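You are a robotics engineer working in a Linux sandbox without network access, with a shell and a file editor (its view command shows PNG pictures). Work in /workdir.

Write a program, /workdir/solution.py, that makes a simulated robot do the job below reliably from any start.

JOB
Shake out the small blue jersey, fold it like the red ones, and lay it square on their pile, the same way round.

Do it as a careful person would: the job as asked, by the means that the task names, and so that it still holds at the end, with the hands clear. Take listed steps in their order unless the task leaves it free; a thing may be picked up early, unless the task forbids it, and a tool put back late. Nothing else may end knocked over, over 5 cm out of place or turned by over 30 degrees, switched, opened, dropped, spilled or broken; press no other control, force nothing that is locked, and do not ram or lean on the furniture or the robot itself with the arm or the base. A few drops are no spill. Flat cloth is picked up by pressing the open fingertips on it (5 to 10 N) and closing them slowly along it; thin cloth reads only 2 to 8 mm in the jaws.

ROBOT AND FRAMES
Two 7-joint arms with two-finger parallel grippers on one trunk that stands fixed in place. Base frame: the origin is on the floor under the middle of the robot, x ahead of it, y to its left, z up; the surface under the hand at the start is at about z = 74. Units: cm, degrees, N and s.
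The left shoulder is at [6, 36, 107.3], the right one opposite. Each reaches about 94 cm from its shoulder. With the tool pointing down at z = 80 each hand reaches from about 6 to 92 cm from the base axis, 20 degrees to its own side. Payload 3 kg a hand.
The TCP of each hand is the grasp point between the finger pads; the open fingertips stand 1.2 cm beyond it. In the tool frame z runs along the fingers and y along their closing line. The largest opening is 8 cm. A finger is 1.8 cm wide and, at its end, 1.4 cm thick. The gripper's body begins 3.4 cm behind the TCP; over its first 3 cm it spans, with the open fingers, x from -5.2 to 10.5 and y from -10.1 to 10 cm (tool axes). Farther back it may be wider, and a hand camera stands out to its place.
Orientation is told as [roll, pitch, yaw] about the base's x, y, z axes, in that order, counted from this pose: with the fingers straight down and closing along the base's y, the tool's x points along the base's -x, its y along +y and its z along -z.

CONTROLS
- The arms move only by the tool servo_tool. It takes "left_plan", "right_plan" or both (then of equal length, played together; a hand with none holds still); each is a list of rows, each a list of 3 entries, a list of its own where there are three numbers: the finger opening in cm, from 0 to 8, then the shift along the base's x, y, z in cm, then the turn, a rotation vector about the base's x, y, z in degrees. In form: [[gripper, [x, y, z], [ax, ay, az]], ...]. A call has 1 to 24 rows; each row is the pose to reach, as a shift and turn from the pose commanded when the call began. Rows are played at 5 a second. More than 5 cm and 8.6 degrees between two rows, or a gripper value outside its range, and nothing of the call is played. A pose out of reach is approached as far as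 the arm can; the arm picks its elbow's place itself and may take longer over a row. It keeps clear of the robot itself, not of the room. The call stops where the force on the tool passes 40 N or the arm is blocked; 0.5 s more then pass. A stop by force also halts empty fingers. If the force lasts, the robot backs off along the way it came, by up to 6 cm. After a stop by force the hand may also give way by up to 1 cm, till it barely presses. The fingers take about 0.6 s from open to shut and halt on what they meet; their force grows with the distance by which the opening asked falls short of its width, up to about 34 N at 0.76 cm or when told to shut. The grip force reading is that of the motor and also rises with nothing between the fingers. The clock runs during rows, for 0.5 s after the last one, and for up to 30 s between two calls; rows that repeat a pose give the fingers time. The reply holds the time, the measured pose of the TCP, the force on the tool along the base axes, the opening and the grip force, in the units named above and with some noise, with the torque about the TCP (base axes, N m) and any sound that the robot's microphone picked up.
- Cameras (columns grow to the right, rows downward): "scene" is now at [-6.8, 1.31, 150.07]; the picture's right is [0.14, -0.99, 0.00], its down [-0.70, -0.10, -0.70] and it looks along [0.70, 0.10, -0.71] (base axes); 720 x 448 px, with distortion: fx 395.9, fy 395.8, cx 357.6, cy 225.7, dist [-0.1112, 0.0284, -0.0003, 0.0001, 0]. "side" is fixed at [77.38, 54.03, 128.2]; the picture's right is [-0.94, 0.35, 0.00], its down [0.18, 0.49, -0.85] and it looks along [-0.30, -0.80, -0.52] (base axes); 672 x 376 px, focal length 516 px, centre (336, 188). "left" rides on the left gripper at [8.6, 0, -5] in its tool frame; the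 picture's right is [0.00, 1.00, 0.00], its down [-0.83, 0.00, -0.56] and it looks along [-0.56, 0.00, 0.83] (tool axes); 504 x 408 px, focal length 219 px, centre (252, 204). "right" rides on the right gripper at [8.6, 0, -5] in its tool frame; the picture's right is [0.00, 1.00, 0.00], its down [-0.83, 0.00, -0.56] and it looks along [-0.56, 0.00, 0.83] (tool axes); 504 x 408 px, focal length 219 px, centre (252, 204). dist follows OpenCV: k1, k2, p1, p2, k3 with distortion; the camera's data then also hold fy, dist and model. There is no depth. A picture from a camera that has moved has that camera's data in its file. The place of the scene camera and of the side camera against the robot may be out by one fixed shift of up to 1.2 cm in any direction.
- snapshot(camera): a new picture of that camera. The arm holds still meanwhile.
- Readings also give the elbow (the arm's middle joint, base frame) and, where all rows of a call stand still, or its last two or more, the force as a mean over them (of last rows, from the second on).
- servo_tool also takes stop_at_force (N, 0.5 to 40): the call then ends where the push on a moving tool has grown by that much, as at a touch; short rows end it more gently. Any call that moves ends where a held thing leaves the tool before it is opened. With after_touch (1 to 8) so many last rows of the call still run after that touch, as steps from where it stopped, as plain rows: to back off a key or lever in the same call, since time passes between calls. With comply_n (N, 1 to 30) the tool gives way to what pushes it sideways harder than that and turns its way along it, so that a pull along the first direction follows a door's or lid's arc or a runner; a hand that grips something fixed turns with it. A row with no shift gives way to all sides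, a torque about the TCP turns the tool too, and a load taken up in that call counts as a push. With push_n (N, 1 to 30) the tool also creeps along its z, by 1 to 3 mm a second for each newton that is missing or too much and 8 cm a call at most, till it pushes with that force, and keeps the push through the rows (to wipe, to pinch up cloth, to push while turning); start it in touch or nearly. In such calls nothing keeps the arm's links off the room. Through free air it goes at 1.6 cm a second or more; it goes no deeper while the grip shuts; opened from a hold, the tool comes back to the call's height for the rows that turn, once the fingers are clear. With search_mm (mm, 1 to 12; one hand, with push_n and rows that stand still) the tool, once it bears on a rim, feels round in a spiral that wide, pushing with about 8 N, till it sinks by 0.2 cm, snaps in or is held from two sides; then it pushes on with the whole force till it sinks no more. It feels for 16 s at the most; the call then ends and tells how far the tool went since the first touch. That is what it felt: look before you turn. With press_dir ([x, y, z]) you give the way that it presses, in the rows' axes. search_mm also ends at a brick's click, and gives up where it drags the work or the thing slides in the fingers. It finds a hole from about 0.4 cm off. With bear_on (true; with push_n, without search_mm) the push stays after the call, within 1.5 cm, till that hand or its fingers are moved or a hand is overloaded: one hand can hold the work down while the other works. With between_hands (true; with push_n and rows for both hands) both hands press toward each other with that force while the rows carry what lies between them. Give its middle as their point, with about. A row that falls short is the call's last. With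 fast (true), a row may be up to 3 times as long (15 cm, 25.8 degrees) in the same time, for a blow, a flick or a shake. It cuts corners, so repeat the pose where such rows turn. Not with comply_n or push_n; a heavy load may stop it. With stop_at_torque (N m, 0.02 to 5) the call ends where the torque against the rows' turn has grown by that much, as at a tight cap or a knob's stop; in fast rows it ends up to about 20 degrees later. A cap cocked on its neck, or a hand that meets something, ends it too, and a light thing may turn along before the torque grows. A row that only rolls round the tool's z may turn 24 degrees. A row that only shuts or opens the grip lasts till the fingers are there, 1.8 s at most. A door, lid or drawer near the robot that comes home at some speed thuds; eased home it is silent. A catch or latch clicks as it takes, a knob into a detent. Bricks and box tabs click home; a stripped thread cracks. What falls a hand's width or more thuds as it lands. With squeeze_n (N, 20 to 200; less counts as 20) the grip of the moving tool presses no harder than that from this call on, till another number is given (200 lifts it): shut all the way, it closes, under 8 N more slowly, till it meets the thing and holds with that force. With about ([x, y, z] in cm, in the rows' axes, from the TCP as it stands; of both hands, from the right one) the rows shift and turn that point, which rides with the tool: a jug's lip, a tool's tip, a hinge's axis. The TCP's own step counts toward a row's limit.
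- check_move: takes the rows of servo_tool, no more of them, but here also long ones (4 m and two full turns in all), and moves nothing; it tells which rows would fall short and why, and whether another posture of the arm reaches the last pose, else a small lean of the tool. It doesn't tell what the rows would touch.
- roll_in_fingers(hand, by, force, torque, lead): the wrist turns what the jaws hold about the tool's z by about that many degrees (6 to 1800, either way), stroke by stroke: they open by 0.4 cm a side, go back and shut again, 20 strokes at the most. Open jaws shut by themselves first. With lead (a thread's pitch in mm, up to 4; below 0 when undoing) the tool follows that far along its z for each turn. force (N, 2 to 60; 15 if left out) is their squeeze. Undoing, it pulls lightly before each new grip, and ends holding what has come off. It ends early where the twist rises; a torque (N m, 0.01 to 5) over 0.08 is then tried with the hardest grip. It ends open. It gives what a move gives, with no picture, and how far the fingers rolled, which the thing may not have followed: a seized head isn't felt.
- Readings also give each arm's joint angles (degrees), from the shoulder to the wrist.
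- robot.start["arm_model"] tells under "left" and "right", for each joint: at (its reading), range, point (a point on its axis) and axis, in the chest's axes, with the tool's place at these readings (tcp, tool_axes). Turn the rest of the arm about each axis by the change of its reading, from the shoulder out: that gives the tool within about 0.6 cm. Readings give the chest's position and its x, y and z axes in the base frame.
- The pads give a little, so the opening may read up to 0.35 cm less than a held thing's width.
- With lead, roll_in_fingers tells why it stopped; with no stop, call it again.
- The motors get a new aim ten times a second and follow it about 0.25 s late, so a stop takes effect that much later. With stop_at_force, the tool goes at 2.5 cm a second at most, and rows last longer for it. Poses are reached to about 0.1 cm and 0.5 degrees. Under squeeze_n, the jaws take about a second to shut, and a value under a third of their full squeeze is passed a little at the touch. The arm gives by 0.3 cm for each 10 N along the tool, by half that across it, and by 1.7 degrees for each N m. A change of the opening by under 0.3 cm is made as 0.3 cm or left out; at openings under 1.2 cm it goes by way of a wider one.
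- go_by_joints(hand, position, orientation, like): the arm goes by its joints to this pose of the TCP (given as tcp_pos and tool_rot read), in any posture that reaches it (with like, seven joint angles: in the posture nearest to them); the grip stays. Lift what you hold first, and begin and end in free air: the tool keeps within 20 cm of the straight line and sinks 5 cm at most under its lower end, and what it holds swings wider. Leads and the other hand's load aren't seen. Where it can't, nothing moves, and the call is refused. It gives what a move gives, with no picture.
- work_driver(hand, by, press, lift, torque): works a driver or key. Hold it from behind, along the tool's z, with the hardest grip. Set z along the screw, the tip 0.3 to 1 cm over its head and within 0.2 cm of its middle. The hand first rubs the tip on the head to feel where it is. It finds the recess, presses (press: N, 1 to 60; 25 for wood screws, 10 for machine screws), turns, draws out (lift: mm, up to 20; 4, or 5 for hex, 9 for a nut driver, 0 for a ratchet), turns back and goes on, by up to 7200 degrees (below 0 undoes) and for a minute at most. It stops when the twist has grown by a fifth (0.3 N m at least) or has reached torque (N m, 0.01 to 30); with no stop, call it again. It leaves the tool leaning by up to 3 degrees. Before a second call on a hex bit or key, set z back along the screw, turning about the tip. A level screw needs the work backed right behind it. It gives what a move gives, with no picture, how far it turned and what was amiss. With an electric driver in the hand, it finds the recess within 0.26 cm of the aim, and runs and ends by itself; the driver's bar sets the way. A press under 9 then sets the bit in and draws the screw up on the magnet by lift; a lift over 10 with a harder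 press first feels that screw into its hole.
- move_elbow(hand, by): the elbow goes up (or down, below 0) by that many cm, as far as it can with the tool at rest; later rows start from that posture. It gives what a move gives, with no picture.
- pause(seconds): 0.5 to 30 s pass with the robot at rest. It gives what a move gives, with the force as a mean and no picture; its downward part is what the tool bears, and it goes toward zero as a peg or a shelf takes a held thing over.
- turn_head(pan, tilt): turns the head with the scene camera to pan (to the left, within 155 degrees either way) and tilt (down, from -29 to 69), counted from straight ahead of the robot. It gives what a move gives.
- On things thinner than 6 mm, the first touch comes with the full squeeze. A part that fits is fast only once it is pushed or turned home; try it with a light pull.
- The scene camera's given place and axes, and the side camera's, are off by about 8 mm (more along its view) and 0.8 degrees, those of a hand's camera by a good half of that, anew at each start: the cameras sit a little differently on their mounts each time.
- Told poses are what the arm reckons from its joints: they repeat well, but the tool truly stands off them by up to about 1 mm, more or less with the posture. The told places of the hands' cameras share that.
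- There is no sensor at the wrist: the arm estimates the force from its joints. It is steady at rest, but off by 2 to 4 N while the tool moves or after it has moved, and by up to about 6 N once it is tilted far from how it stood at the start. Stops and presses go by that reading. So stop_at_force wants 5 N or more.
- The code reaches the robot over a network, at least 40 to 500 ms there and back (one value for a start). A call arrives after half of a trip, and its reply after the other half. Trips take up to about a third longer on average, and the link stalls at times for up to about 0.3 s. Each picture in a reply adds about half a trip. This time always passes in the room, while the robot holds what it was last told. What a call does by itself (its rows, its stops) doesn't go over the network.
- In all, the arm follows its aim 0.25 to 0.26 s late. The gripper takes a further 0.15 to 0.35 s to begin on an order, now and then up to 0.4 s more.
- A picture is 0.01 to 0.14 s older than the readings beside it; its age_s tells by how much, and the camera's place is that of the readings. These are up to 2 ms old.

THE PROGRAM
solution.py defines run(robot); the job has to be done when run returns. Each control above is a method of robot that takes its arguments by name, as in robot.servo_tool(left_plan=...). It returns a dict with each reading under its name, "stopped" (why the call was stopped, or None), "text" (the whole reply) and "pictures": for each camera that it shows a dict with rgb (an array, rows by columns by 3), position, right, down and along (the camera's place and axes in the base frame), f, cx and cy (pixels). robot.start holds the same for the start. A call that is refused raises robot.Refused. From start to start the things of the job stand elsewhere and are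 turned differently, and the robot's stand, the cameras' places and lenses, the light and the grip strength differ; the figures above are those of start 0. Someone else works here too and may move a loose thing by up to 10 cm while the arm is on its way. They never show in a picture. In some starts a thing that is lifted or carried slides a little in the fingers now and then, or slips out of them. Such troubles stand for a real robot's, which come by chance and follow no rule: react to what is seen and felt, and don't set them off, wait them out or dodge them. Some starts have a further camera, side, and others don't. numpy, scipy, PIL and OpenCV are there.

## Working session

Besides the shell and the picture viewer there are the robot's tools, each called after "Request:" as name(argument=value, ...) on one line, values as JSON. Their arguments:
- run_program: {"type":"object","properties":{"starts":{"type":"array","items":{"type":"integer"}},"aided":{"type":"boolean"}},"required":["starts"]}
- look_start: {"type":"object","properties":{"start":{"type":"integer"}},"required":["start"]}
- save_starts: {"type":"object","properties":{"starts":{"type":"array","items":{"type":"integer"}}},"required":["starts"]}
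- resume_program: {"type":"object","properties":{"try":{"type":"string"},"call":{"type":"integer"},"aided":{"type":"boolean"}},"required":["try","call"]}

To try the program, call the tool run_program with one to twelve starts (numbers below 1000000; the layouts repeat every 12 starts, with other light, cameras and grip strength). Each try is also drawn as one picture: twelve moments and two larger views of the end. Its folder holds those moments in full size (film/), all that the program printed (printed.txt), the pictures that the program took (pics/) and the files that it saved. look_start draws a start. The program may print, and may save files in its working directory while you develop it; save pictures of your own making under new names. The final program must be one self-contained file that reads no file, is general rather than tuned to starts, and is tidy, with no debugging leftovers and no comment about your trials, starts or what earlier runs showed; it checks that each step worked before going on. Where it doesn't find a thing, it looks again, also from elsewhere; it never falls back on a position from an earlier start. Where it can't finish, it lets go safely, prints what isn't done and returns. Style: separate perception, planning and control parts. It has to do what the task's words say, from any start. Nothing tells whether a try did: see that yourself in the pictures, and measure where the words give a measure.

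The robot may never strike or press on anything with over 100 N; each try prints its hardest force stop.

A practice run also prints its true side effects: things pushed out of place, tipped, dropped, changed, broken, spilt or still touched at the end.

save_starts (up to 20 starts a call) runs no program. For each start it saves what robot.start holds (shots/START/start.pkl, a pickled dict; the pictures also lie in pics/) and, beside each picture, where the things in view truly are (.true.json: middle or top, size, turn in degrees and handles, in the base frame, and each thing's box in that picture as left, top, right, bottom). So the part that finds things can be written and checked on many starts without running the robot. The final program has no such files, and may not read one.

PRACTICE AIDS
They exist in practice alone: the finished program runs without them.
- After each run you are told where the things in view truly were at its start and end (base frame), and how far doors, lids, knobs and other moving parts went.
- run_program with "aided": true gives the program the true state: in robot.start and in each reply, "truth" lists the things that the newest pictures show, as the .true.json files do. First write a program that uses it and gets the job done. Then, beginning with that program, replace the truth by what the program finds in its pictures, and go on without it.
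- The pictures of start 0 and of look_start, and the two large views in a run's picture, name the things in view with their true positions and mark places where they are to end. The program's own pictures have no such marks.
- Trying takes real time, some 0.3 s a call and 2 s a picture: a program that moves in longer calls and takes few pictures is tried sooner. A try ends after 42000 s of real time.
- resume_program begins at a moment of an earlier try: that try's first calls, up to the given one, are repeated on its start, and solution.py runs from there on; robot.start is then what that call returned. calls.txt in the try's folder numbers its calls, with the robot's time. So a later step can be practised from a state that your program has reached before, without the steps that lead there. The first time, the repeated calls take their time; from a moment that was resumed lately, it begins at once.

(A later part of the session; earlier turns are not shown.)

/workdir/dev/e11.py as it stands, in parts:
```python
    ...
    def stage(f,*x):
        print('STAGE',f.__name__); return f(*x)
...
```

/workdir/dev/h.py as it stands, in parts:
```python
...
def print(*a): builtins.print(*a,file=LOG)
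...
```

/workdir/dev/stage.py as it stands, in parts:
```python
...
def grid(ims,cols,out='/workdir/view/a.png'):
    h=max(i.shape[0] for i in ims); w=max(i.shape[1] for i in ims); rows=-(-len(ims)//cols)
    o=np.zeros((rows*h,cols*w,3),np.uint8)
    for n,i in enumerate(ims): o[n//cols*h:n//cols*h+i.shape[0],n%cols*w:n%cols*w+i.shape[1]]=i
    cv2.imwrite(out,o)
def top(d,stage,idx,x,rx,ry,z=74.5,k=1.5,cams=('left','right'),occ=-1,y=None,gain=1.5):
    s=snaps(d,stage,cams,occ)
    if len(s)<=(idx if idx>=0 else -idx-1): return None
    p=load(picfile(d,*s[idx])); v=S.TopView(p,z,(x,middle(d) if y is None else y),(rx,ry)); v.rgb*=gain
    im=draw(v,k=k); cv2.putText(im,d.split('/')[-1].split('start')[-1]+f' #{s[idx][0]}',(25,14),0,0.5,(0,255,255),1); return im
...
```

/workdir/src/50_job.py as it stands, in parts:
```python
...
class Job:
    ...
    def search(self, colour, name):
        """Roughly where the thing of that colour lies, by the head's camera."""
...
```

```bash
cd /workdir; mkdir -p keep/023; for k in $(seq 48 59); do cp -r runs/023_start$k keep/023/$k; done; for k in $(seq 48 59); do echo "== $k $(head -1 keep/023/$k/log.txt | cut -c1-140)"; grep -E "^  see_(packet|stack) |^Setback|^JUDGE|Traceback|Error|one[.:]" keep/023/$k/log.txt | cut -c1-190; done
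```

```text
== 48 48 {'spread': 28.5, 'short': 1.5, 'exit': (2.5, 1.8, 2.2, 5.0), 'slant': 34.0, 'ease': 0.5, 'smooth': 33.0}
  see_packet [72.2  2.9] [16.6 17.9] 0.8 fill 0.9 jut 1.5 print 73 [ 9.9 15.9] [-1.7  0.2] -1 over 
JUDGE None
  see_packet [72.2  2.7] [16.6 17.9] 0.9 fill 0.9 jut 1.5 print 73 [ 9.7 15.9] [-1.6  0.2] -1 over 
  see_stack [44.   3.2] [17.  17.8] 1.2 fill 0.93 jut 0.5 print 80 [ 9.6 15.4] [-1.8  0.6] 4 over [-1.  -0.3 -0.2  0.5]
JUDGE None
  see_stack [ 69.  -40.5] [17. 18.] 1.6 fill 0.93 jut 0.7 print 77 [ 9.7 15.6] [-1.7  0.6] 4 over [-2.3  0.2  1.   0.1]
  see_stack [ 69.  -40.4] [17. 18.] 1.7 fill 0.93 jut 0.8 print 78 [ 9.7 15.5] [-1.8  0.6] 3 over [-0.6  0.1 -0.5  0.2]
Done.
== 49 49 {'spread': 28.5, 'short': 1.5, 'exit': (2.8, 2.4, 2.8, 4.0), 'slant': 34.0, 'ease': 0.5, 'smooth': 33.0}
  see_packet [72.6  7. ] [16.9 18.6] 2.6 fill 0.9 jut 1.0 print 85 [10.  16.1] [-1.6 -0.5] 6 over 
JUDGE None
  see_packet [72.5  7.1] [16.9 18.7] 3.6 fill 0.9 jut 0.9 print 85 [10.  16.1] [-1.6 -0.5] 5 over 
  see_stack [41.2  5.5] [17.2 18.5] 3.0 fill 0.93 jut 0.7 print 82 [10.  15.4] [-1.7 -0.4] 5 over [-0.2  0.7 -0.7  0.4]
JUDGE None
  see_stack [ 62.6 -36.2] [17.2 18.6] -1.8 fill 0.92 jut 0.6 print 77 [ 9.8 15.4] [-1.8 -0.4] 7 over [-0.4  0.7  0.2  1. ]
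  see_stack [ 62.6 -36.3] [17.2 18.6] -2.5 fill 0.92 jut 0.7 print 78 [ 9.9 15.4] [-1.8 -0.4] 7 over [-0.4  0.6 -0.5  0.7]
Done.
== 50 50 {'spread': 28.5, 'short': 1.5, 'exit': (3.0, 2.2, 5.0, 1.5), 'slant': 34.0, 'ease': 0.5, 'smooth': 33.0}
  see_packet [72.2 -0.5] [16.8 17.8] -2.2 fill 0.94 jut 0.5 print 66 [ 8.6 16.1] [-2.8 -0.7] -5 over 
JUDGE None
  see_packet [72.2 -0.5] [16.8 17.9] -1.6 fill 0.94 jut 0.5 print 66 [ 8.6 16. ] [-2.7 -0.7] -6 over 
  see_stack [44.5  1.4] [16.7 18.2] -4.4 fill 0.95 jut 0.4 print 81 [ 9.5 15.8] [-1.9 -0.1] -9 over [-0.9  0.4 -0.5  0.3]
JUDGE None
  see_stack [ 68.7 -49.8] [16.6 18.2] -1.2 fill 0.95 jut 0.4 print 76 [ 9.5 15.8] [-1.9  0. ] -8 over [-1.9 -0.3  0.8  0.9]
  see_stack [ 68.7 -49.7] [16.8 18.2] 0.0 fill 0.94 jut 0.6 print 77 [ 9.5 15.8] [-2.  0.] -10 over [-0.7  0.2 -0.6  0.4]
Not quite done: the jersey's collar is not in the middle.
== 51 51 {'spread': 28.5, 'short': 1.5, 'exit': (2.5, 1.8, 2.2, 5.0), 'slant': 34.0, 'ease': 0.5, 'smooth': 0}
  see_packet [72.5  5.7] [17.2 18. ] -2.6 fill 0.91 jut 1.3 print 91 [10.8 15.9] [-1.7 -0.8] 2 over 
JUDGE None
  see_packet [72.6  5.5] [17.  18.1] -3.0 fill 0.91 jut 0.9 print 90 [10.6 15.9] [-1.7 -0.8] 2 over 
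  see_stack [44.8  7.6] [16.9 18.5] -6.3 fill 0.93 jut 0.7 print 86 [ 9.8 15.8] [-1.5 -1.4] 3 over [-0.6  0.5 -0.7  0.5]
JUDGE the jersey's collar is not in the middle
  see_stack [ 67.6 -39.1] [17.  18.8] 0.0 fill 0.93 jut 0.9 print 81 [ 9.7 16.1] [-1.5 -1.2] 2 over [-1.  -0.4 -0.   1.2]
  see_stack [ 67.6 -39.1] [16.8 18.8] 0.0 fill 0.94 jut 0.8 print 82 [ 9.6 15.9] [-1.6 -1.3] 1 over [-0.6  0.6 -0.6  0.6]
Done.
== 52 52 {'spread': 28.5, 'short': 1.5, 'exit': (2.8, 2.4, 2.8, 4.0), 'slant': 34.0, 'ease': 0.5, 'smooth': 0}
  see_packet [74.1  2. ] [17.2 19.2] 2.6 fill 0.91 jut 1.3 print 75 [ 9.8 15.8] [-0.9  0.3] 2 over 
JUDGE None
  see_packet [74.1  2. ] [17.2 19.2] 2.7 fill 0.92 jut 1.3 print 75 [ 9.8 16. ] [-1.2  0.2] -1 over 
  see_stack [46.  1.] [16.9 19.5] 2.8 fill 0.9 jut 1.8 print 79 [ 9.5 16. ] [-0.6  0.8] 1 over [-0.7  1.3 -0.5  0.8]
JUDGE the red jerseys have slid apart
  see_stack [ 73.7 -40.9] [16.8 19.5] 1.3 fill 0.9 jut 1.7 print 78 [ 9.7 15.8] [-0.6  0.9] 4 over [-1.6  1.5  0.3  0.6]
  see_stack [ 73.6 -40.9] [16.8 19.5] 1.3 fill 0.9 jut 1.7 print 78 [ 9.7 15.8] [-0.6  1. ] 3 over [-0.6  1.1 -0.6  0.9]
Not quite done: a part of the jersey sticks out.
== 53 53 {'spread': 28.5, 'short': 1.5, 'exit': (3.0, 2.2, 5.0, 1.5), 'slant': 34.0, 'ease': 0.5, 'smooth': 0}
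  see_packet [73.4 -0.4] [17.  18.3] 2.8 fill 0.92 jut 0.3 print 71 [ 9.1 16.8] [-2.6 -0.1] -3 over 
JUDGE None
  see_packet [73.3 -0.5] [17.  18.3] 2.4 fill 0.92 jut 0.3 print 70 [ 9.1 16.6] [-2.6 -0.2] -2 over 
  see_stack [45.  -1.2] [16.6 18.4] 0.0 fill 0.93 jut 0.4 print 71 [ 9.7 15.6] [-2.   0.2] 0 over [-0.8  0.7 -0.6  0.2]
JUDGE None
  see_stack [ 73.8 -50.1] [16.8 18.4] 0.0 fill 0.93 jut 0.6 print 70 [ 9.4 15.7] [-2.   0.3] -4 over [-1.6  0.3  0.6  0.6]
  see_stack [ 73.8 -50.1] [16.8 18.4] 0.0 fill 0.93 jut 0.6 print 71 [ 9.5 15.7] [-2.1  0.2] -5 over [-0.8  0.4 -0.6  0.2]
Done.
== 54 54 {'spread': 28.5, 'short': 1.5, 'exit': (2.8, 2.4, 2.8, 4.0), 'slant': 34.0, 'ease': 0.5, 'smooth': 34.5}
  see_packet [72.9  7.4] [16.2 16.6] -2.1 fill 0.92 jut 0.9 print 71 [ 9.2 15.7] [-1.2 -0.4] -5 over 
JUDGE None
Setback: the pile does not go where it is pushed.
Not done: the jersey is not folded on the pile in its place, as the pile does not go where it is pushed.
== 55 55 {'spread': 28.5, 'short': 1.5, 'exit': (3.0, 2.2, 5.0, 1.5), 'slant': 34.0, 'ease': 0.5, 'smooth': 34.5}
  see_packet [73.4  2.6] [17.2 18.6] -3.3 fill 0.91 jut 1.3 print 76 [ 9.3 16.5] [-2.7  0.2] -1 over 
JUDGE None
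  see_packet [73.4  2.7] [17.3 18.8] -3.2 fill 0.91 jut 1.3 print 76 [ 9.2 16.5] [-2.7  0.2] -2 over 
  see_stack [45.8  4.2] [17.4 18.9] -3.8 fill 0.93 jut 0.7 print 80 [ 9.6 15.6] [-2.5  0.4] -1 over [-0.3  0.6 -0.3  0.7]
JUDGE None
  see_stack [ 68.5 -41.1] [17.4 18.9] 0.0 fill 0.93 jut 0.8 print 74 [ 9.5 15.4] [-2.5  0.6] 0 over [-1.2  1.   0.9  0.5]
  see_stack [ 68.5 -41. ] [17.6 19. ] 0.0 fill 0.93 jut 0.8 print 75 [ 9.7 15.4] [-2.5  0.4] 0 over [-0.3  0.6 -0.3  0.6]
Done.
== 56 56 {'spread': 28.5, 'short': 1.5, 'exit': (2.5, 1.8, 2.2, 5.0), 'slant': 34.0, 'ease': 0.5, 'smooth': 34.5}
Setback: the hem does not lie straight.
  see_packet [73.5 -1.4] [16.4 16.9] -2.4 fill 0.91 jut 1.4 print 81 [ 9.7 15.8] [-1.  -0.2] -3 over 
JUDGE None
  see_packet [73.5 -1.5] [16.3 17. ] -3.2 fill 0.91 jut 1.6 print 81 [ 9.7 15.7] [-0.9 -0.2] -3 over 
  see_stack [46.6 -0. ] [17.6 17.2] -1.1 fill 0.91 jut 1.7 print 86 [ 9.8 15.5] [-1.6 -0.3] -5 over [-1.1 -0.1  0.8 -0. ]
JUDGE a part of the jersey sticks out
  see_stack [ 69.1 -50.7] [17.5 17.4] 1.1 fill 0.91 jut 1.7 print 83 [ 9.8 15.6] [-1.5 -0.2] -4 over [-1.7  0.2  1.4  0.2]
  see_stack [ 69.1 -50.7] [17.7 17.3] 1.1 fill 0.91 jut 1.7 print 83 [10.  15.6] [-1.7 -0.2] -4 over [-0.3 -0.2  0.1 -0.2]
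Not quite done: a part of the jersey sticks out.
== 57 57 {'spread': 28.5, 'short': 1.5, 'exit': (2.8, 2.4, 2.8, 4.0), 'slant': 34.0, 'ease': 0.5, 'smooth': 0}
  see_packet [72.8  8.4] [16.6 17.9] 3.6 fill 0.92 jut 1.0 print 65 [ 9.5 16. ] [-2.  -0.5] -11 over 
JUDGE None
  see_packet [72.9  8.5] [16.6 18. ] 3.6 fill 0.92 jut 0.9 print 65 [ 9.5 16.1] [-1.9 -0.5] -11 over 
  see_stack [45.7  7.6] [16.4 17.6] 2.2 fill 0.94 jut 0.9 print 80 [ 9.5 15.5] [-0.6 -0.3] 0 over [-1.   0.3 -0.5 -0.1]
JUDGE None
  see_stack [ 65.1 -34.3] [16.6 17.8] 0.0 fill 0.93 jut 1.2 print 79 [ 9.5 15.8] [-0.5 -0.2] 0 over [-2.6 -0.4  1.2  0.8]
  see_stack [ 65.1 -34.3] [16.4 17.6] 0.0 fill 0.95 jut 0.8 print 79 [ 9.7 15.8] [-0.7 -0.3] 0 over [-0.7  0.2 -0.7  0. ]
Done.
== 58 58 {'spread': 28.5, 'short': 1.5, 'exit': (3.0, 2.2, 5.0, 1.5), 'slant': 34.0, 'ease': 0.5, 'smooth': 31.5}
  see_packet [72.8  2.9] [16.  16.1] 5.1 fill 0.93 jut 0.5 print 70 [ 9.2 15.2] [-2.2  0.7] 13 over 
JUDGE the jersey is not folded to the size of the red ones
  see_packet [72.7  2.9] [15.9 16.1] 4.2 fill 0.93 jut 0.5 print 70 [ 9.2 15.2] [-2.1  0.7] 13 over 
  see_stack [45.8  0.7] [17.2 17.8] 1.5 fill 0.95 jut 0.6 print 79 [ 9.8 15.6] [-2.   0.2] 9 over [-1.6  0.   0.4  0.2]
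JUDGE the jersey's collar is not in the middle
  see_stack [ 69.2 -40.4] [17. 18.] 0.0 fill 0.95 jut 0.8 print 76 [ 9.8 15.7] [-2.   0.2] 7 over [-2.4  0.3  1.4  0.4]
  see_stack [ 69.2 -40.5] [17.2 17.8] 0.0 fill 0.96 jut 0.8 print 77 [ 9.8 15.7] [-2.2  0.3] 7 over [-0.7  0.2 -0.7 -0. ]
Done.
== 59 59 {'spread': 28.5, 'short': 1.5, 'exit': (2.8, 2.4, 2.8, 4.0), 'slant': 34.0, 'ease': 0.5, 'smooth': 31.5}
  see_packet [73.9  0.9] [16.7 17.4] 0.9 fill 0.91 jut 1.2 print 82 [10.4 15.4] [-1.1 -0.5] 3 over 
JUDGE None
  see_packet [73.9  0.8] [16.8 17.4] 0.8 fill 0.9 jut 1.2 print 83 [10.5 15.3] [-1.1 -0.5] 2 over 
  see_stack [46.6  0.9] [16.7 17.5] -1.2 fill 0.94 jut 0.5 print 83 [10.3 15.7] [-0.9 -0.7] 4 over [-1.  -0.1 -0.6 -0.3]
JUDGE None
  see_stack [ 73.6 -50.4] [16.8 17.6] 0.0 fill 0.93 jut 0.6 print 79 [10.2 15.6] [-1.  -0.8] 2 over [-1.8 -0.1  0.2 -0.1]
  see_stack [ 73.6 -50.5] [16.8 17.6] -1.0 fill 0.93 jut 0.7 print 79 [10.3 15.6] [-1.  -0.7] 4 over [-0.6 -0.1 -0.8 -0.1]
Done.
```

```bash
cd /workdir; cat > /tmp/a.py <<'E'
exec(open('/workdir/dev/stage.py').read())
ims=[]
for k in range(48,60):
    d=f'/workdir/runs/023_start{k}'
    t=open(d+'/log.txt').read()
    m=re.findall(r"see_stack \[ *([-\d.]+) +([-\d.]+) *\]",t)
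    if not m: continue
    x,y=map(float,m[-1])
    im=top(d,'see_stack',0,x,13,13,z=81.1,k=3,y=y,gain=1.2)
    if im is not None: ims.append(im)
grid(ims,4)
E
python3 /tmp/a.py
```

```text
(no output)
```

View /workdir/view/a.png

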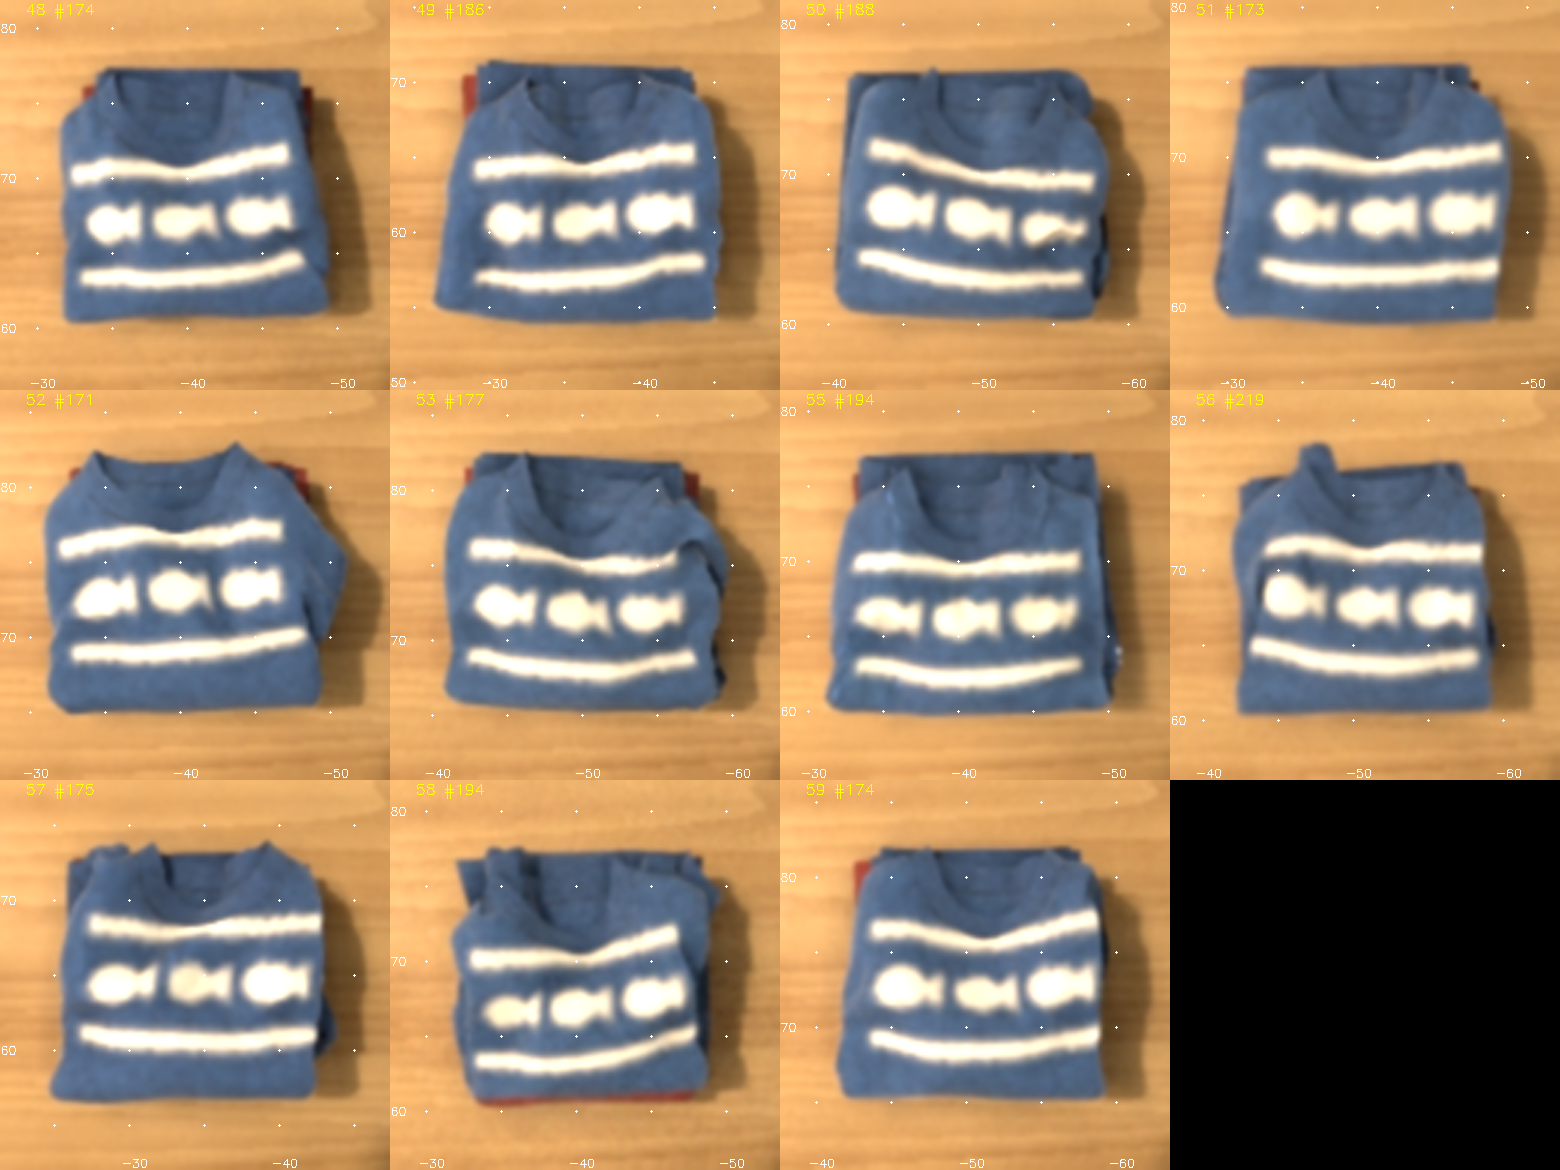

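```bash
cd /workdir; awk '/STAGE fetch_pile/{p=1} p' keep/023/54/log.txt | grep -v "blue jersey" | cut -c1-260 | head -90
```

```text
STAGE fetch_pile Box(centre=array([72.9,  7.4]), size=array([16.2, 16.6]), yaw=-2.1211090087890625) 
  #133 t=207.6 r=5354 n=6 L [ 52.1  44.  106.1] [ -0.   0. -90.] F[-0.3  0.  -1. ] w2.82 g0.1 J[ -42.  -15.   31.  134.    9.   59. -107.] E[  8.  32. 140.] R [ 61.6 -35.6 100.3] [ -0.  20. 180.] F[0.6 2.8 0.3] w8.01 g0.0 J[  -2.   -1.    3.  137.    0.   24. 
  #134 snap right
        red jersey {'centre': [71.6, -40.5, 77.8], 'yaw': -110.0, 'tilt': 0, 'foot_top_z': [76.6, 79.1]}
        red jersey {'centre': [67.1, -36.0, 75.3], 'yaw': -91.0, 'tilt': 0, 'foot_top_z': [73.9, 76.7]}
  -> see_pile ['<view>', '<(400, 500)>']
  pile Box(centre=array([ 69.5, -38. ]), size=array([23.8, 20.6]), yaw=-18.434951782226562)
  #135 t=211.7 r=5367 n=16 L [ 52.   51.9 106. ] [  0.   0. -90.] F[-1.9  1.1 -1.6] w2.82 g0.0 J[ -45.  -11.   25.  132.    5.   58. -113.] E[  9.  34. 140.] R [ 69.4 -49.3  89.9] [  0.   0. -90.] F[ 1.6 -0.5 -1. ] w8.01 g0.0 J[ 13.  32. -28. 104.  19.  48.  6
  #136 t=215.0 r=5376 n=24 R [ 69.5 -53.5  86.6] [  0.  -1. -90.] F[0.7 3.6 1.9] w8.01 g0.2 J[  9.  37. -27. 102.  21.  46.  62.] E[ 31. -36. 128.] stopped in row 13 (right hand): the force on the tool changed by as much as was asked; the commanded pose now li
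  #137 t=216.2 r=5381 n=3 R [ 69.5 -46.3  93.8] [ -0.   1. -90.] F[-0.4 -0.1  0.9] w8.01 g0.1 J[ 16.  28. -28. 104.  17.  53.  70.] E[ 27. -34. 132.] 
  #138 t=219.8 r=5391 n=15 L [ 52.  44. 106.] [  0.   0. -90.] F[ 0.7  2.1 -1. ] w2.82 g0.1 J[ -40.  -15.   28.  135.    8.   58. -106.] E[  8.  32. 140.] R [ 63.1 -38.  100.3] [   0.   20. -180.] F[ 0.9 -0.8 -0.2] w8.01 g0.0 J[  -7.    2.    5.  134.    1.   
  #139 snap right
        red jersey {'centre': [71.6, -40.5, 77.8], 'yaw': -110.0, 'tilt': 0, 'foot_top_z': [76.6, 79.1]}
        red jersey {'centre': [67.1, -36.0, 75.3], 'yaw': -91.0, 'tilt': 0, 'foot_top_z': [73.9, 76.7]}
  -> see_pile ['<view>', '<(400, 500)>']
  pile Box(centre=array([ 69.6, -38.1]), size=array([23.8, 20.3]), yaw=-19.290061950683594)
  #140 t=224.1 r=5404 n=16 L [ 52.   52.  105.9] [ -0.   0. -90.] F[-0.9  1.3 -1.2] w2.82 g0.0 J[ -43.  -10.   23.  131.    4.   59. -113.] E[ 10.  35. 140.] R [ 69.7 -49.3  89.8] [  0.   0. -90.] F[1.7 0.7 0.8] w8.01 g0.1 J[ 12.  32. -26. 104.  18.  48.  67.]
  #141 t=227.1 r=5412 n=24 R [ 69.6 -53.4  87.5] [  0.   0. -90.] F[ 1.8  0.7 -0.2] w8.01 g0.0 J[  8.  36. -26. 102.  20.  47.  63.] E[ 31. -36. 129.] stopped in row 12 (right hand): the force on the tool passed its limit at 40 N (the readings are from after t
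  #142 t=228.5 r=5417 n=3 R [ 69.5 -46.3  93.8] [  0.   0. -90.] F[ 1.6 -0.5 -0.9] w8.01 g0.1 J[ 15.  27. -27. 105.  16.  52.  71.] E[ 27. -34. 132.] 
  #143 t=232.1 r=5427 n=15 L [ 52.   44.  105.9] [ -0.   0. -90.] F[-0.9  1.2 -0.3] w2.82 g0.1 J[ -38.  -14.   27.  135.    7.   59. -106.] E[  8.  33. 140.] R [ 63.2 -38.1 100.3] [  -0.   20. -180.] F[ 0.  -0.2  0. ] w8.01 g0.0 J[  -8.    2.    6.  134.    2.
  #144 snap right
        red jersey {'centre': [71.6, -40.5, 77.8], 'yaw': -110.0, 'tilt': 0, 'foot_top_z': [76.6, 79.1]}
        red jersey {'centre': [67.1, -36.0, 75.3], 'yaw': -91.0, 'tilt': 0, 'foot_top_z': [73.9, 76.7]}
  -> see_pile ['<view>', '<(400, 500)>']
  pile Box(centre=array([ 69.6, -38. ]), size=array([23.8, 20.3]), yaw=-19.983131408691406)
  #145 t=236.4 r=5440 n=16 L [ 52.  52. 106.] [  0.   0. -90.] F[-0.5  1.4 -0.4] w2.82 g0.1 J[ -41.  -10.   21.  131.    4.   58. -113.] E[  9.  35. 140.] R [ 69.5 -49.3  89.8] [ -0.  -0. -90.] F[ 2.   1.1 -1.7] w8.01 g0.0 J[ 11.  32. -25. 104.  17.  48.  68.]
  #146 t=239.5 r=5448 n=24 R [ 69.5 -53.6  87.8] [  0.  -1. -90.] F[ 0.5  1.1 -0.1] w8.01 g0.0 J[  7.  35. -25. 102.  18.  47.  63.] E[ 31. -36. 129.] stopped in row 12 (right hand): the force on the tool changed by as much as was asked; the commanded pose now
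  #147 t=240.8 r=5452 n=3 R [ 69.5 -46.3  93.8] [ -0.   1. -90.] F[ 1.8  0.4 -0.2] w8.01 g0.1 J[ 14.  27. -25. 104.  15.  52.  71.] E[ 27. -35. 132.] 
  #148 t=244.5 r=5463 n=15 L [ 52.  44. 106.] [  0.   0. -90.] F[-1.2  1.  -1.1] w2.82 g0.1 J[ -35.  -15.   24.  135.    7.   58. -105.] E[  7.  33. 140.] R [ 63.2 -38.  100.4] [  0.  20. 180.] F[0.2 0.7 1.4] w8.01 g0.0 J[  -9.    2.    7.  134.    1.   24. -1
  #149 snap right
        red jersey {'centre': [71.6, -40.5, 77.8], 'yaw': -110.0, 'tilt': 0, 'foot_top_z': [76.6, 79.1]}
        red jersey {'centre': [67.1, -36.0, 75.3], 'yaw': -91.0, 'tilt': 0, 'foot_top_z': [73.9, 76.7]}
  -> see_pile ['<view>', '<(400, 500)>']
  pile Box(centre=array([ 69.6, -38. ]), size=array([23.9, 20.3]), yaw=-20.323158264160156)
Setback: the pile does not go where it is pushed.
STAGE clear_up 
  #150 t=246.2 r=5469 n=2 L [ 52.  44. 106.] [ -0.   0. -90.] F[-1.2  1.3 -1.3] w4.0 g0.1 J[ -36.  -14.   25.  135.    7.   59. -105.] E[  8.  33. 140.] R [ 63.2 -38.  100.4] [   0.   20. -180.] F[-1.4  1.  -1. ] w4.0 g0.0 J[  -9.    2.    7.  134.    2.   24.
  #151 t=248.0 r=5474 n=6 L [ 52.  44. 106.] [  0.   0. -90.] F[-0.6  0.8 -0.4] w4.0 g0.1 J[ -35.  -14.   24.  135.    7.   58. -105.] E[  7.  33. 140.] R [ 52.  -22.  106.1] [-0.  0. 90.] F[ 0.2 -0.7 -1.2] w4.0 g0.0 J[ -4. -12.  20. 132.   4.  58. -76.] E[  8
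  #152 t=250.6 r=5481 n=6 L [ 52.1  44.  106. ] [  0.  -0. -90.] F[-0.8  1.2 -0.8] w4.0 g0.0 J[ -35.  -14.   24.  135.    7.   59. -105.] E[  8.  33. 140.] R [ 63.2 -37.9 100.3] [  0.  20. 180.] F[0.9 0.3 0.8] w8.01 g0.1 J[  -6.    2.    4.  134.    1.   24. -
  #153 snap right
        red jersey {'centre': [71.6, -40.5, 77.8], 'yaw': -110.0, 'tilt': 0, 'foot_top_z': [76.6, 79.1]}
        red jersey {'centre': [67.1, -36.0, 75.3], 'yaw': -91.0, 'tilt': 0, 'foot_top_z': [73.9, 76.7]}
  -> see_pile ['<view>', '<(400, 500)>']
  pile Box(centre=array([ 69.6, -38. ]), size=array([23.8, 20.3]), yaw=-19.653831481933594)
  #154 t=252.7 r=5487 n=6 L [ 52.  44. 106.] [  0.  -0. -90.] F[-0.2  1.  -1.4] w4.0 g0.1 J[ -35.  -14.   24.  135.    7.   59. -105.] E[  7.  33. 140.] R [ 52.  -22.1 106.1] [ 0. -0. 90.] F[1.6 1.9 1.8] w8.01 g0.1 J[ -1. -11.  17. 132.   4.  58. -76.] E[  8. 
Not done: the jersey is not folded on the pile in its place, as the pile does not go where it is pushed.
  #155 t=254.3 r=5493 n=2 L [ 52.  44. 106.] [  0.  -0. -90.] F[-0.2  1.1 -1.4] w4.0 g0.1 J[ -35.  -14.   24.  135.    7.   59. -105.] E[  7.  33. 140.] R [ 52.  -22.1 106. ] [ 0. -0. 90.] F[1.5 1.8 1.6] w4.0 g0.0 J[ -1. -11.  17. 132.   4.  58. -76.] E[  8. -
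```

```bash
cd /workdir; cat > /tmp/a.py <<'E'
import re
for k in range(48,60):
    t=open(f'/workdir/keep/023/{k}/log.txt').read().split('\n')
    out=[];tt=0
    for l in t:
        m=re.search(r" t=([\d.]+)",l)
        if m: tt=float(m[1])
        if l.startswith('STAGE'): out.append(l.split()[1][:6]+f'@{tt:.0f}')
        m=re.search(r"'lies_open': ([\d.]+)",l)
        if m and 'blue' in l: out.append(m[1])
    s=' '.join(out); i=s.rfind('lay_fl'); print(k,s[i:i+170]); print('    ',' '.join(o for o in out if '@' in o))
E
python3 /tmp/a.py
```

```text
48 lay_fl@55 0.63 see_fl@78 0.77 0.77 smooth@81 0.87 0.81 see_fl@102 0.83 0.83 tuck@104 0.76 tuck@120 0.69 see_ba@136 0.69 fold_s@138 0.7 0.56 0.57 0.57 0.56 0.56 0.55 see_b
     survey@0 take_c@10 shake_@42 lay_fl@55 see_fl@78 smooth@81 see_fl@102 tuck@104 tuck@120 see_ba@136 fold_s@138 see_ba@164 tuck@167 fold_s@167 see_ba@192 tuck@194 fold_i@194 see_pa@214 fetch_@216 see_pa@278 see_st@297 return@299 see_st@318 see_st@320
49 lay_fl@72 0.59 see_fl@100 0.77 0.77 smooth@102 0.83 0.8 see_fl@128 0.82 0.82 tuck@130 0.75 tuck@150 0.68 see_ba@172 0.68 fold_s@175 0.68 0.59 0.59 0.59 0.57 0.57 0.56 0.5
     survey@0 take_c@14 shake_@59 lay_fl@72 see_fl@100 smooth@102 see_fl@128 tuck@130 tuck@150 see_ba@172 fold_s@175 see_ba@214 tuck@217 fold_s@217 see_ba@252 tuck@254 fold_i@254 see_pa@277 fetch_@280 see_pa@348 see_st@374 return@376 see_st@397 see_st@399
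50 lay_fl@58 0.63 see_fl@80 0.76 0.76 smooth@83 0.87 0.8 see_fl@100 0.81 0.81 tuck@102 0.76 tuck@117 0.69 see_ba@133 0.69 fold_s@135 0.7 0.58 0.57 0.57 0.57 0.57 0.57 0.57 0
     survey@0 take_c@12 shake_@45 lay_fl@58 see_fl@80 smooth@83 see_fl@100 tuck@102 tuck@117 see_ba@133 fold_s@135 see_ba@159 tuck@161 fold_s@161 see_ba@182 tuck@184 fold_i@184 see_pa@209 fetch_@211 see_pa@274 see_st@294 return@296 see_st@318 see_st@320
51 lay_fl@60 0.6 see_fl@93 0.77 0.77 tuck@95 0.68 tuck@112 0.61 see_ba@124 0.62 fold_s@127 0.64 0.55 0.54 0.54 0.54 0.54 0.53 0.53 0.53 0.53 0.51 see_ba@155 0.51 tuck@158 fo
     survey@0 take_c@12 shake_@47 lay_fl@60 see_fl@93 tuck@95 tuck@112 see_ba@124 fold_s@127 see_ba@155 tuck@158 fold_s@158 see_ba@184 tuck@186 fold_i@186 see_pa@213 fetch_@216 see_pa@279 see_st@302 return@304 see_st@324 see_st@326
52 lay_fl@59 0.61 see_fl@82 0.76 0.76 tuck@85 0.69 tuck@97 0.63 see_ba@109 0.64 fold_s@111 0.66 0.55 0.55 0.55 0.54 0.54 0.53 0.53 0.53 0.53 0.53 0.53 0.52 see_ba@136 0.52 t
     survey@0 take_c@11 shake_@45 lay_fl@59 see_fl@82 tuck@85 tuck@97 see_ba@109 fold_s@111 see_ba@136 tuck@138 fold_s@138 see_ba@159 tuck@161 fold_i@161 see_pa@181 fetch_@184 see_pa@243 see_st@264 return@266 see_st@284 see_st@286
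53 lay_fl@59 0.6 see_fl@83 0.75 0.75 tuck@85 0.69 tuck@98 0.62 see_ba@110 0.63 fold_s@112 0.65 0.53 0.53 0.53 0.53 0.53 0.53 0.53 0.53 0.53 0.52 0.52 0.51 see_ba@138 0.51 tu
     survey@0 take_c@12 shake_@46 lay_fl@59 see_fl@83 tuck@85 tuck@98 see_ba@110 fold_s@112 see_ba@138 tuck@141 fold_s@141 see_ba@172 tuck@173 fold_i@173 see_pa@192 fetch_@195 see_pa@258 see_st@279 return@281 see_st@300 see_st@302
54 lay_fl@61 0.6 see_fl@84 0.76 0.76 smooth@87 0.89 0.84 see_fl@103 0.86 0.86 tuck@105 0.77 tuck@122 0.69 see_ba@134 0.69 fold_s@136 0.69 0.56 0.56 0.56 0.56 0.56 0.56 0.56 
     survey@0 take_c@11 shake_@49 lay_fl@61 see_fl@84 smooth@87 see_fl@103 tuck@105 tuck@122 see_ba@134 fold_s@136 see_ba@160 tuck@163 fold_s@163 see_ba@184 tuck@186 fold_i@186 see_pa@202 fetch_@205 clear_@244
55 lay_fl@58 0.61 see_fl@89 0.74 0.74 smooth@92 0.87 0.8 see_fl@109 0.83 0.83 tuck@112 0.79 tuck@128 0.72 see_ba@144 0.73 fold_s@146 0.74 0.63 0.62 0.62 0.62 0.62 0.62 0.62 
     survey@0 take_c@11 shake_@45 lay_fl@58 see_fl@89 smooth@92 see_fl@109 tuck@112 tuck@128 see_ba@144 fold_s@146 see_ba@172 tuck@174 fold_s@174 see_ba@201 tuck@203 fold_i@203 see_pa@222 fetch_@225 see_pa@288 see_st@308 return@310 see_st@329 see_st@331
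56 lay_fl@175 0.64 see_fl@198 0.76 0.76 smooth@201 0.85 0.8 see_fl@222 0.82 0.82 tuck@224 0.76 tuck@243 0.69 see_ba@256 0.7 fold_s@259 0.71 0.58 0.58 0.58 0.56 0.56 0.55 see
     survey@0 take_c@14 shake_@92 lay_fl@107 clear_@109 take_c@118 shake_@159 lay_fl@175 see_fl@198 smooth@201 see_fl@222 tuck@224 tuck@243 see_ba@256 fold_s@259 see_ba@285 tuck@288 fold_s@288 see_ba@317 tuck@319 fold_i@319 see_pa@344 fetch_@346 see_pa@415 see_st@438 return@440 see_st@462 see_st@464
57 lay_fl@56 0.6 see_fl@79 0.75 0.75 tuck@81 0.67 tuck@96 0.62 see_ba@119 0.62 fold_s@121 0.63 0.53 0.52 0.52 0.52 0.52 0.52 0.52 0.52 0.52 0.52 0.52 0.51 see_ba@144 0.51 tu
     survey@0 take_c@11 shake_@43 lay_fl@56 see_fl@79 tuck@81 tuck@96 see_ba@119 fold_s@121 see_ba@144 tuck@146 fold_s@146 see_ba@172 tuck@174 fold_i@174 see_pa@198 fetch_@201 see_pa@258 see_st@278 return@280 see_st@298 see_st@300
58 lay_fl@98 0.67 see_fl@132 0.71 0.71 smooth@134 0.83 0.76 see_fl@156 0.79 0.79 tuck@159 0.72 tuck@176 0.69 see_ba@192 0.69 fold_s@194 0.7 0.56 0.55 0.55 0.54 0.54 0.51 see
     survey@0 take_c@11 shake_@83 lay_fl@98 see_fl@132 smooth@134 see_fl@156 tuck@159 tuck@176 see_ba@192 fold_s@194 see_ba@216 tuck@219 fold_s@219 see_ba@241 tuck@242 fold_i@242 see_pa@262 fetch_@264 see_pa@324 see_st@344 return@347 see_st@366 see_st@368
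59 lay_fl@73 0.63 see_fl@100 0.75 0.75 smooth@103 0.81 0.77 see_fl@129 0.79 0.79 tuck@132 0.73 tuck@153 0.68 see_ba@168 0.69 fold_s@171 0.69 0.58 0.57 0.57 0.56 0.56 0.55 0.
     survey@0 take_c@16 shake_@59 lay_fl@73 see_fl@100 smooth@103 see_fl@129 tuck@132 tuck@153 see_ba@168 fold_s@171 see_ba@204 tuck@207 fold_s@207 see_ba@242 tuck@245 fold_i@245 see_pa@269 fetch_@272 see_pa@344 see_st@369 return@372 see_st@394 see_st@397
```

```bash
cd /workdir; grep -nE "STAGE|red jersey.*77\.[0-9]\]" keep/023/54/log.txt | cut -c1-130 | awk '{k=$0; sub(/^[0-9]+:/,"",k); if(k!=p) print; p=k}' | head -60
```

```text
2:STAGE survey 
7:        red jersey {'centre': [67.5, -35.6, 77.8], 'yaw': -89.0, 'tilt': 0, 'foot_top_z': [76.6, 79.1]}
30:STAGE take_cuffs {'face_up': False}
34:        red jersey {'centre': [67.5, -35.6, 77.8], 'yaw': -89.0, 'tilt': 0, 'foot_top_z': [76.6, 79.1]}
57:STAGE shake_out 
62:STAGE lay_flat 
74:STAGE see_flat 
88:STAGE smooth <(26032, 2)> 
98:        red jersey {'centre': [71.6, -40.5, 77.8], 'yaw': -110.0, 'tilt': 0, 'foot_top_z': [76.6, 79.1]}
105:STAGE see_flat 
119:STAGE tuck right <(28855, 2)> 8.0 
129:        red jersey {'centre': [71.6, -40.5, 77.8], 'yaw': -110.0, 'tilt': 0, 'foot_top_z': [76.6, 79.1]}
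133:STAGE tuck left <(28855, 2)> 8.0 
143:        red jersey {'centre': [71.6, -40.5, 77.8], 'yaw': -110.0, 'tilt': 0, 'foot_top_z': [76.6, 79.1]}
147:STAGE see_back 
155:STAGE fold_sleeve left End(tip=array([47.3, 33. ]), inward=array([ 0.9, -0.4])) 8.0 
165:        red jersey {'centre': [71.6, -40.5, 77.8], 'yaw': -110.0, 'tilt': 0, 'foot_top_z': [76.6, 79.1]}
229:STAGE see_back 
237:STAGE tuck left <(17920, 2)> 8.0 
239:STAGE fold_sleeve right End(tip=array([ 48.8, -20.1]), inward=array([0.6, 0.8])) 8.0 
249:        red jersey {'centre': [71.6, -40.5, 77.8], 'yaw': -110.0, 'tilt': 0, 'foot_top_z': [76.6, 79.1]}
277:STAGE see_back 
285:STAGE tuck right <(13328, 2)> 8.0 
287:STAGE fold_in_half <(13328, 2)> 
297:        red jersey {'centre': [71.6, -40.5, 77.8], 'yaw': -110.0, 'tilt': 0, 'foot_top_z': [76.6, 79.1]}
299:STAGE see_packet [73.3  6.8] 
306:STAGE fetch_pile Box(centre=array([72.9,  7.4]), size=array([16.2, 16.6]), yaw=-2.1211090087890625) 
310:        red jersey {'centre': [71.6, -40.5, 77.8], 'yaw': -110.0, 'tilt': 0, 'foot_top_z': [76.6, 79.1]}
345:STAGE clear_up 
351:        red jersey {'centre': [71.6, -40.5, 77.8], 'yaw': -110.0, 'tilt': 0, 'foot_top_z': [76.6, 79.1]}
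```

```bash
cd /workdir; sed -n 57,104p keep/023/54/log.txt | cut -c1-330 | grep -v "blue jersey"
```

```text
STAGE shake_out 
  #29 t=52.6 r=1350 n=15 L [ 58.   41.  119.8] [ -0.   0. -90.] F[ 0.2  0.3 -1.2] w0.42 g5.7 J[  8.  -7. -12. 108.  -2.  79. -94.] E[ 10.  37. 140.] R [ 58.  -24.9 119.9] [ 0.  0. 90.] F[ 1.9  4.1 -0.5] w0.79 g12.7 J[ 33.  -6. -20. 106.  -2.  80. -76.] E[ 11. -36. 140.] 
  #30 t=55.6 r=1454 n=12 L [ 57.8  41.1 120.1] [  0.   0. -90.] F[-2.6 -0.8 -1.5] w0.42 g6.0 J[  7.  -8. -11. 108.  -2.  79. -94.] E[ 10.  37. 140.] R [ 58.  -25.1 120.2] [-0. -0. 90.] F[ 0.9  1.2 -0.3] w0.79 g12.7 J[ 28.  -6. -16. 106.  -2.  79. -77.] E[ 11. -36. 140.] 
  #31 t=59.4 r=1590 n=16 L [38.2 41.  77.4] [ -0.  -0. -90.] F[-0.3 -1.8 -1.2] w0.42 g6.0 J[  -3.   13.   -2.  166.   16.    2. -110.] E[ 21.  37. 136.] R [ 38.  -25.   77.3] [-0.  0. 90.] F[ 1.2  0.7 -0.9] w0.79 g12.6 J[ 30.  14.  -5. 164.  23.   3. -88.] E[ 20. -29. 136.] 
  #32 t=61.2 r=1654 n=3 L [38.1 41.  84.4] [ -0.   0. -90.] F[ 1.1  2.4 -0.9] w4.03 g0.1 J[  7.  -6. -18. 169.  -7.  17. -94.] E[ 11.  38. 140.] R [ 38.  -25.   84.3] [ 0.  0. 90.] F[ 1.2  0.7 -1.4] w4.0 g0.1 J[ 41.  -4. -24. 167.  -6.  17. -67.] E[ 12. -35. 139.] 
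STAGE lay_flat 
  #33 t=63.2 r=1663 n=6 L [ 52.   43.9 106. ] [  0.  -0. -90.] F[ 0.6  1.5 -1.2] w4.03 g0.1 J[ 11. -14. -20. 135.  -6.  58. -95.] E[  6.  39. 140.] R [ 47.7   8.  110.3] [   0.   20. -180.] F[1.3 2.3 1. ] w8.01 g0.1 J[  57.    2.   -7.  115.  -19.   51. -120.] E[ 12. -29. 138.] 
  #34 snap right
  #35 t=65.8 r=1669 n=8 L [56.6 12.1 84. ] [ -0.   0. -42.] F[-0.8  0.7 -0.7] w3.01 g0.0 J[ 29.  23.  -3. 125.   3.  32. -19.] E[ 24.  27. 133.] R [57.7 -9.1 84. ] [ 0. -0. 48.] F[ 1.6  2.4 -0.1] w2.97 g0.1 J[ 50.  28. -23. 120.  18.  35. -33.] E[ 22. -21. 132.] 
  #36 t=66.9 r=1682 n=2 L [56.6 12.1 76.7] [  0.  -0. -42.] F[-0.6  0.3  0.3] w3.01 g0.2 J[ 29.  33.  -4. 123.   5.  24. -21.] E[ 27.  25. 129.] R [57.6 -9.  76.7] [ 0.  0. 48.] F[0.9 1.  0.8] w2.97 g0.0 J[ 47.  38. -18. 117.  23.  28. -36.] E[ 25. -19. 128.] 
  #37 t=68.5 r=1728 n=3 L [56.6 12.1 75.5] [  0.  -0. -42.] F[-1.  -0.4  1. ] w3.01 g0.0 J[ 29.  35.  -3. 123.   5.  22. -21.] E[ 28.  24. 128.] stopped in row 3 (left hand): the force on the tool changed by as much as was asked; the commanded pose now lies on the row's line, as far along as th
  #38 t=70.1 r=1772 n=3 R [57.6 -9.  75.6] [ 0.  0. 48.] F[-0.5  1.6  2. ] w2.97 g0.1 J[ 46.  39. -17. 117.  23.  27. -36.] E[ 26. -19. 127.] stopped in row 3 (right hand): the force on the tool changed by as much as was asked; the commanded pose now lies on the row's line, as far along as t
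  #39 t=75.9 r=1979 n=2 L [56.7 12.  75.5] [  0.  -0. -42.] F[-0.6 -1.1  3.7] w0.24 g5.0 J[ 29.  35.  -3. 123.   5.  22. -21.] E[ 28.  24. 129.] R [57.6 -9.  75.5] [ 0.  0. 48.] F[1.  0.9 5.6] w0.35 g15.5 J[ 46.  39. -16. 117.  23.  27. -36.] E[ 26. -19. 127.] 
  #40 t=81.5 r=2190 n=24 L [76.5 18.5 78. ] [  0.   0. -45.] F[-0.7 -0.1 -0.9] w0.15 g43.5 J[ 13.  54.   1.  80.  -1.  47. -30.] E[ 36.  29. 119.] R [76.4 -2.5 77.9] [-1. -2. 45.] F[0.5 0.5 1.2] w0.33 g16.6 J[ 37.  66. -20.  60.  22.  55. -29.] E[ 33. -19. 113.] 
  #41 t=82.6 r=2230 n=1 L [79.  18.5 77.3] [  0.   0. -45.] F[-0.1  1.1 -1. ] w0.15 g43.3 J[ 13.  60.   1.  70.  -2.  50. -31.] E[ 37.  29. 116.] R [79.  -2.6 77.3] [-2. -5. 45.] F[0.  1.1 0.7] w0.33 g15.9 J[ 34.  72. -19.  50.  22.  56. -28.] E[ 34. -20. 109.] 
  #42 t=84.2 r=2272 n=3 L [78.9 18.5 84.2] [  0.   0. -45.] F[-0.7  1.3 -1.6] w2.97 g0.1 J[ 12.  52.   1.  73.  -2.  55. -31.] E[ 35.  29. 120.] R [79.  -2.6 84.3] [-2. -4. 45.] F[ 0.  -0.3 -0.7] w3.04 g0.1 J[ 35.  64. -20.  54.  20.  59. -28.] E[ 34. -20. 114.] 
STAGE see_flat 
  #43 t=86.6 r=2278 n=8 L [ 52.  44. 106.] [ -0.  -0. -90.] F[-0.5  1.3  0.5] w2.97 g0.1 J[  -9.  -13.   -1.  135.   -0.   58. -100.] E[  7.  36. 140.] R [ 56.6   8.  111.5] [ -0.  20. 180.] F[ 0.7 -1.5  0.4] w7.94 g0.1 J[  50.   12.   -6.  101.  -15.   53. -129.] E[ 16. -25. 136.] 
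  #44 snap right
  #45 snap scene
  -> watch <(25522, 2)>
      w  L [16.4 16.2 15.8 15.4 14.8 14.  12.6 12.2 12.2 12.2 12.2 11.8 11.6 11.2 10.8 10.4]
      w  R [19.8 18.8 18.  17.2 16.6 16.  15.2 15.  15.  15.2 15.4 15.2 15.  15.  14.4 12.8]
  -> see_flat <(26032, 2)>
  body Body(collar=array([46.8,  6.8]), down=array([ 1., -0.]), length=np.float64(35.01006670212547)) 
  L [18.6 18.4 18.  17.4 17.  16.4 14.8 14.4 14.4 14.4 14.4 14.2 13.8 13.4 13.  12.8]
  R [17.2 16.4 15.6 15.  14.4 13.8 13.  13.2 13.4 13.6 13.6 13.4 13.2 13.2 12.4 10.8]
  -> lay_flat <(26032, 2)>
STAGE smooth <(26032, 2)> 
  #46 t=89.8 r=2289 n=9 L [42.8 27.1 84.5] [  0.   0. -30.] F[-0.5  1.7 -0.7] w3.45 g0.1 J[ -4.   1.  18. 160.  -1.  19. -16.] E[ 14.  34. 139.] R [ 42.7 -11.7  84.5] [ 0. -0. 38.] F[-0.4  0.9 -0.4] w3.52 g0.1 J[ 53.   9. -18. 149.   8.  23. -10.] E[ 16. -27. 137.] 
  #47 t=90.8 r=2299 n=2 L [43.  27.1 77.2] [  0.   0. -30.] F[-1.2 -0.1 -0.9] w3.45 g0.1 J[  2.  17.   7. 157. -18.   7.  -3.] E[ 23.  34. 135.] R [ 42.8 -11.5  77.2] [-0.  0. 38.] F[ 0.4 -0.1  0.5] w3.52 g0.0 J[ 48.  22. -11. 146.  17.  13. -17.] E[ 20. -23. 134.] 
  #48 t=92.5 r=2345 n=4 L [43.  27.1 75.6] [ -0.   0. -30.] F[-0.7  0.4  1.5] w3.45 g0.1 J[  4.  20.   4. 156. -20.   4.  -2.] E[ 25.  34. 134.] stopped in row 4 (left hand): the force on the tool changed by as much as was asked; the commanded pose now lies on the row's line, as far along as th
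  #49 t=94.2 r=2397 n=4 R [ 42.8 -11.6  75.4] [-0.  0. 38.] F[2.4 0.4 3.8] w3.52 g0.1 J[ 46.  25.  -8. 145.  19.  11. -18.] E[ 21. -22. 132.] stopped in row 4 (right hand): the force on the tool changed by as much as was asked; the commanded pose now lies on the row's line, as far along as t
  #50 t=95.6 r=2450 n=2 L [43.  27.1 75.6] [ -0.  -0. -30.] F[-0.3  0.2  4.9] w0.4 g42.9 J[  4.  21.   4. 156. -20.   4.  -1.] E[ 25.  34. 134.] R [ 42.8 -11.5  75.4] [-0. -0. 38.] F[0.1 1.2 3.9] w0.4 g43.1 J[ 46.  25.  -8. 145.  19.  11. -18.] E[ 21. -22. 132.] 
  #51 t=98.8 r=2589 n=12 L [65.8 41.4 79.8] [   0.    0. -115.] F[-1.2  0.7 -0.7] w0.37 g42.9 J[ -31.   37.   26.  114.  -28.   34. -102.] E[ 29.  46. 128.] R [ 65.8 -27.7  79.8] [ -0.   0. 115.] F[ 0.7  0.8 -0.4] w0.37 g42.9 J[  10.   34.   -2.  115.    1.   31. -108.] E[ 30. -32. 129.] 
  #52 snap side
        red jersey {'centre': [67.1, -36.0, 75.3], 'yaw': -91.0, 'tilt': 0, 'foot_top_z': [73.9, 76.7]}
        red jersey {'centre': [71.6, -40.5, 77.8], 'yaw': -110.0, 'tilt': 0, 'foot_top_z': [76.6, 79.1]}
  #53 t=101.2 r=2692 n=8 L [45.8 33.3 78. ] [  0.   0. -61.] F[-0.4  0.6 -0.3] w0.37 g43.2 J[-14.  17.  13. 154. -23.  10. -40.] E[ 23.  38. 135.] R [ 45.8 -19.8  78. ] [ 0. -0. 61.] F[-0.2  0.5  0.7] w0.37 g43.1 J[ 32.  19.  -7. 149.  12.  13. -48.] E[ 22. -27. 135.] 
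  #54 snap side
        red jersey {'centre': [67.1, -36.0, 75.3], 'yaw': -91.0, 'tilt': 0, 'foot_top_z': [73.9, 76.7]}
        red jersey {'centre': [71.6, -40.5, 77.8], 'yaw': -110.0, 'tilt': 0, 'foot_top_z': [76.6, 79.1]}
  #55 t=103.0 r=2745 n=3 L [45.8 33.3 84.9] [ -0.  -0. -60.] F[-0.8  1.9  0. ] w3.98 g0.1 J[-24.   3.  27. 157.  -3.  21. -54.] E[ 16.  36. 138.] R [ 45.8 -19.7  85. ] [ 0. -0. 60.] F[ 2.8  1.1 -1.4] w3.98 g0.1 J[ 35.   6. -12. 151.   5.  23. -42.] E[ 16. -31. 138.] 
```

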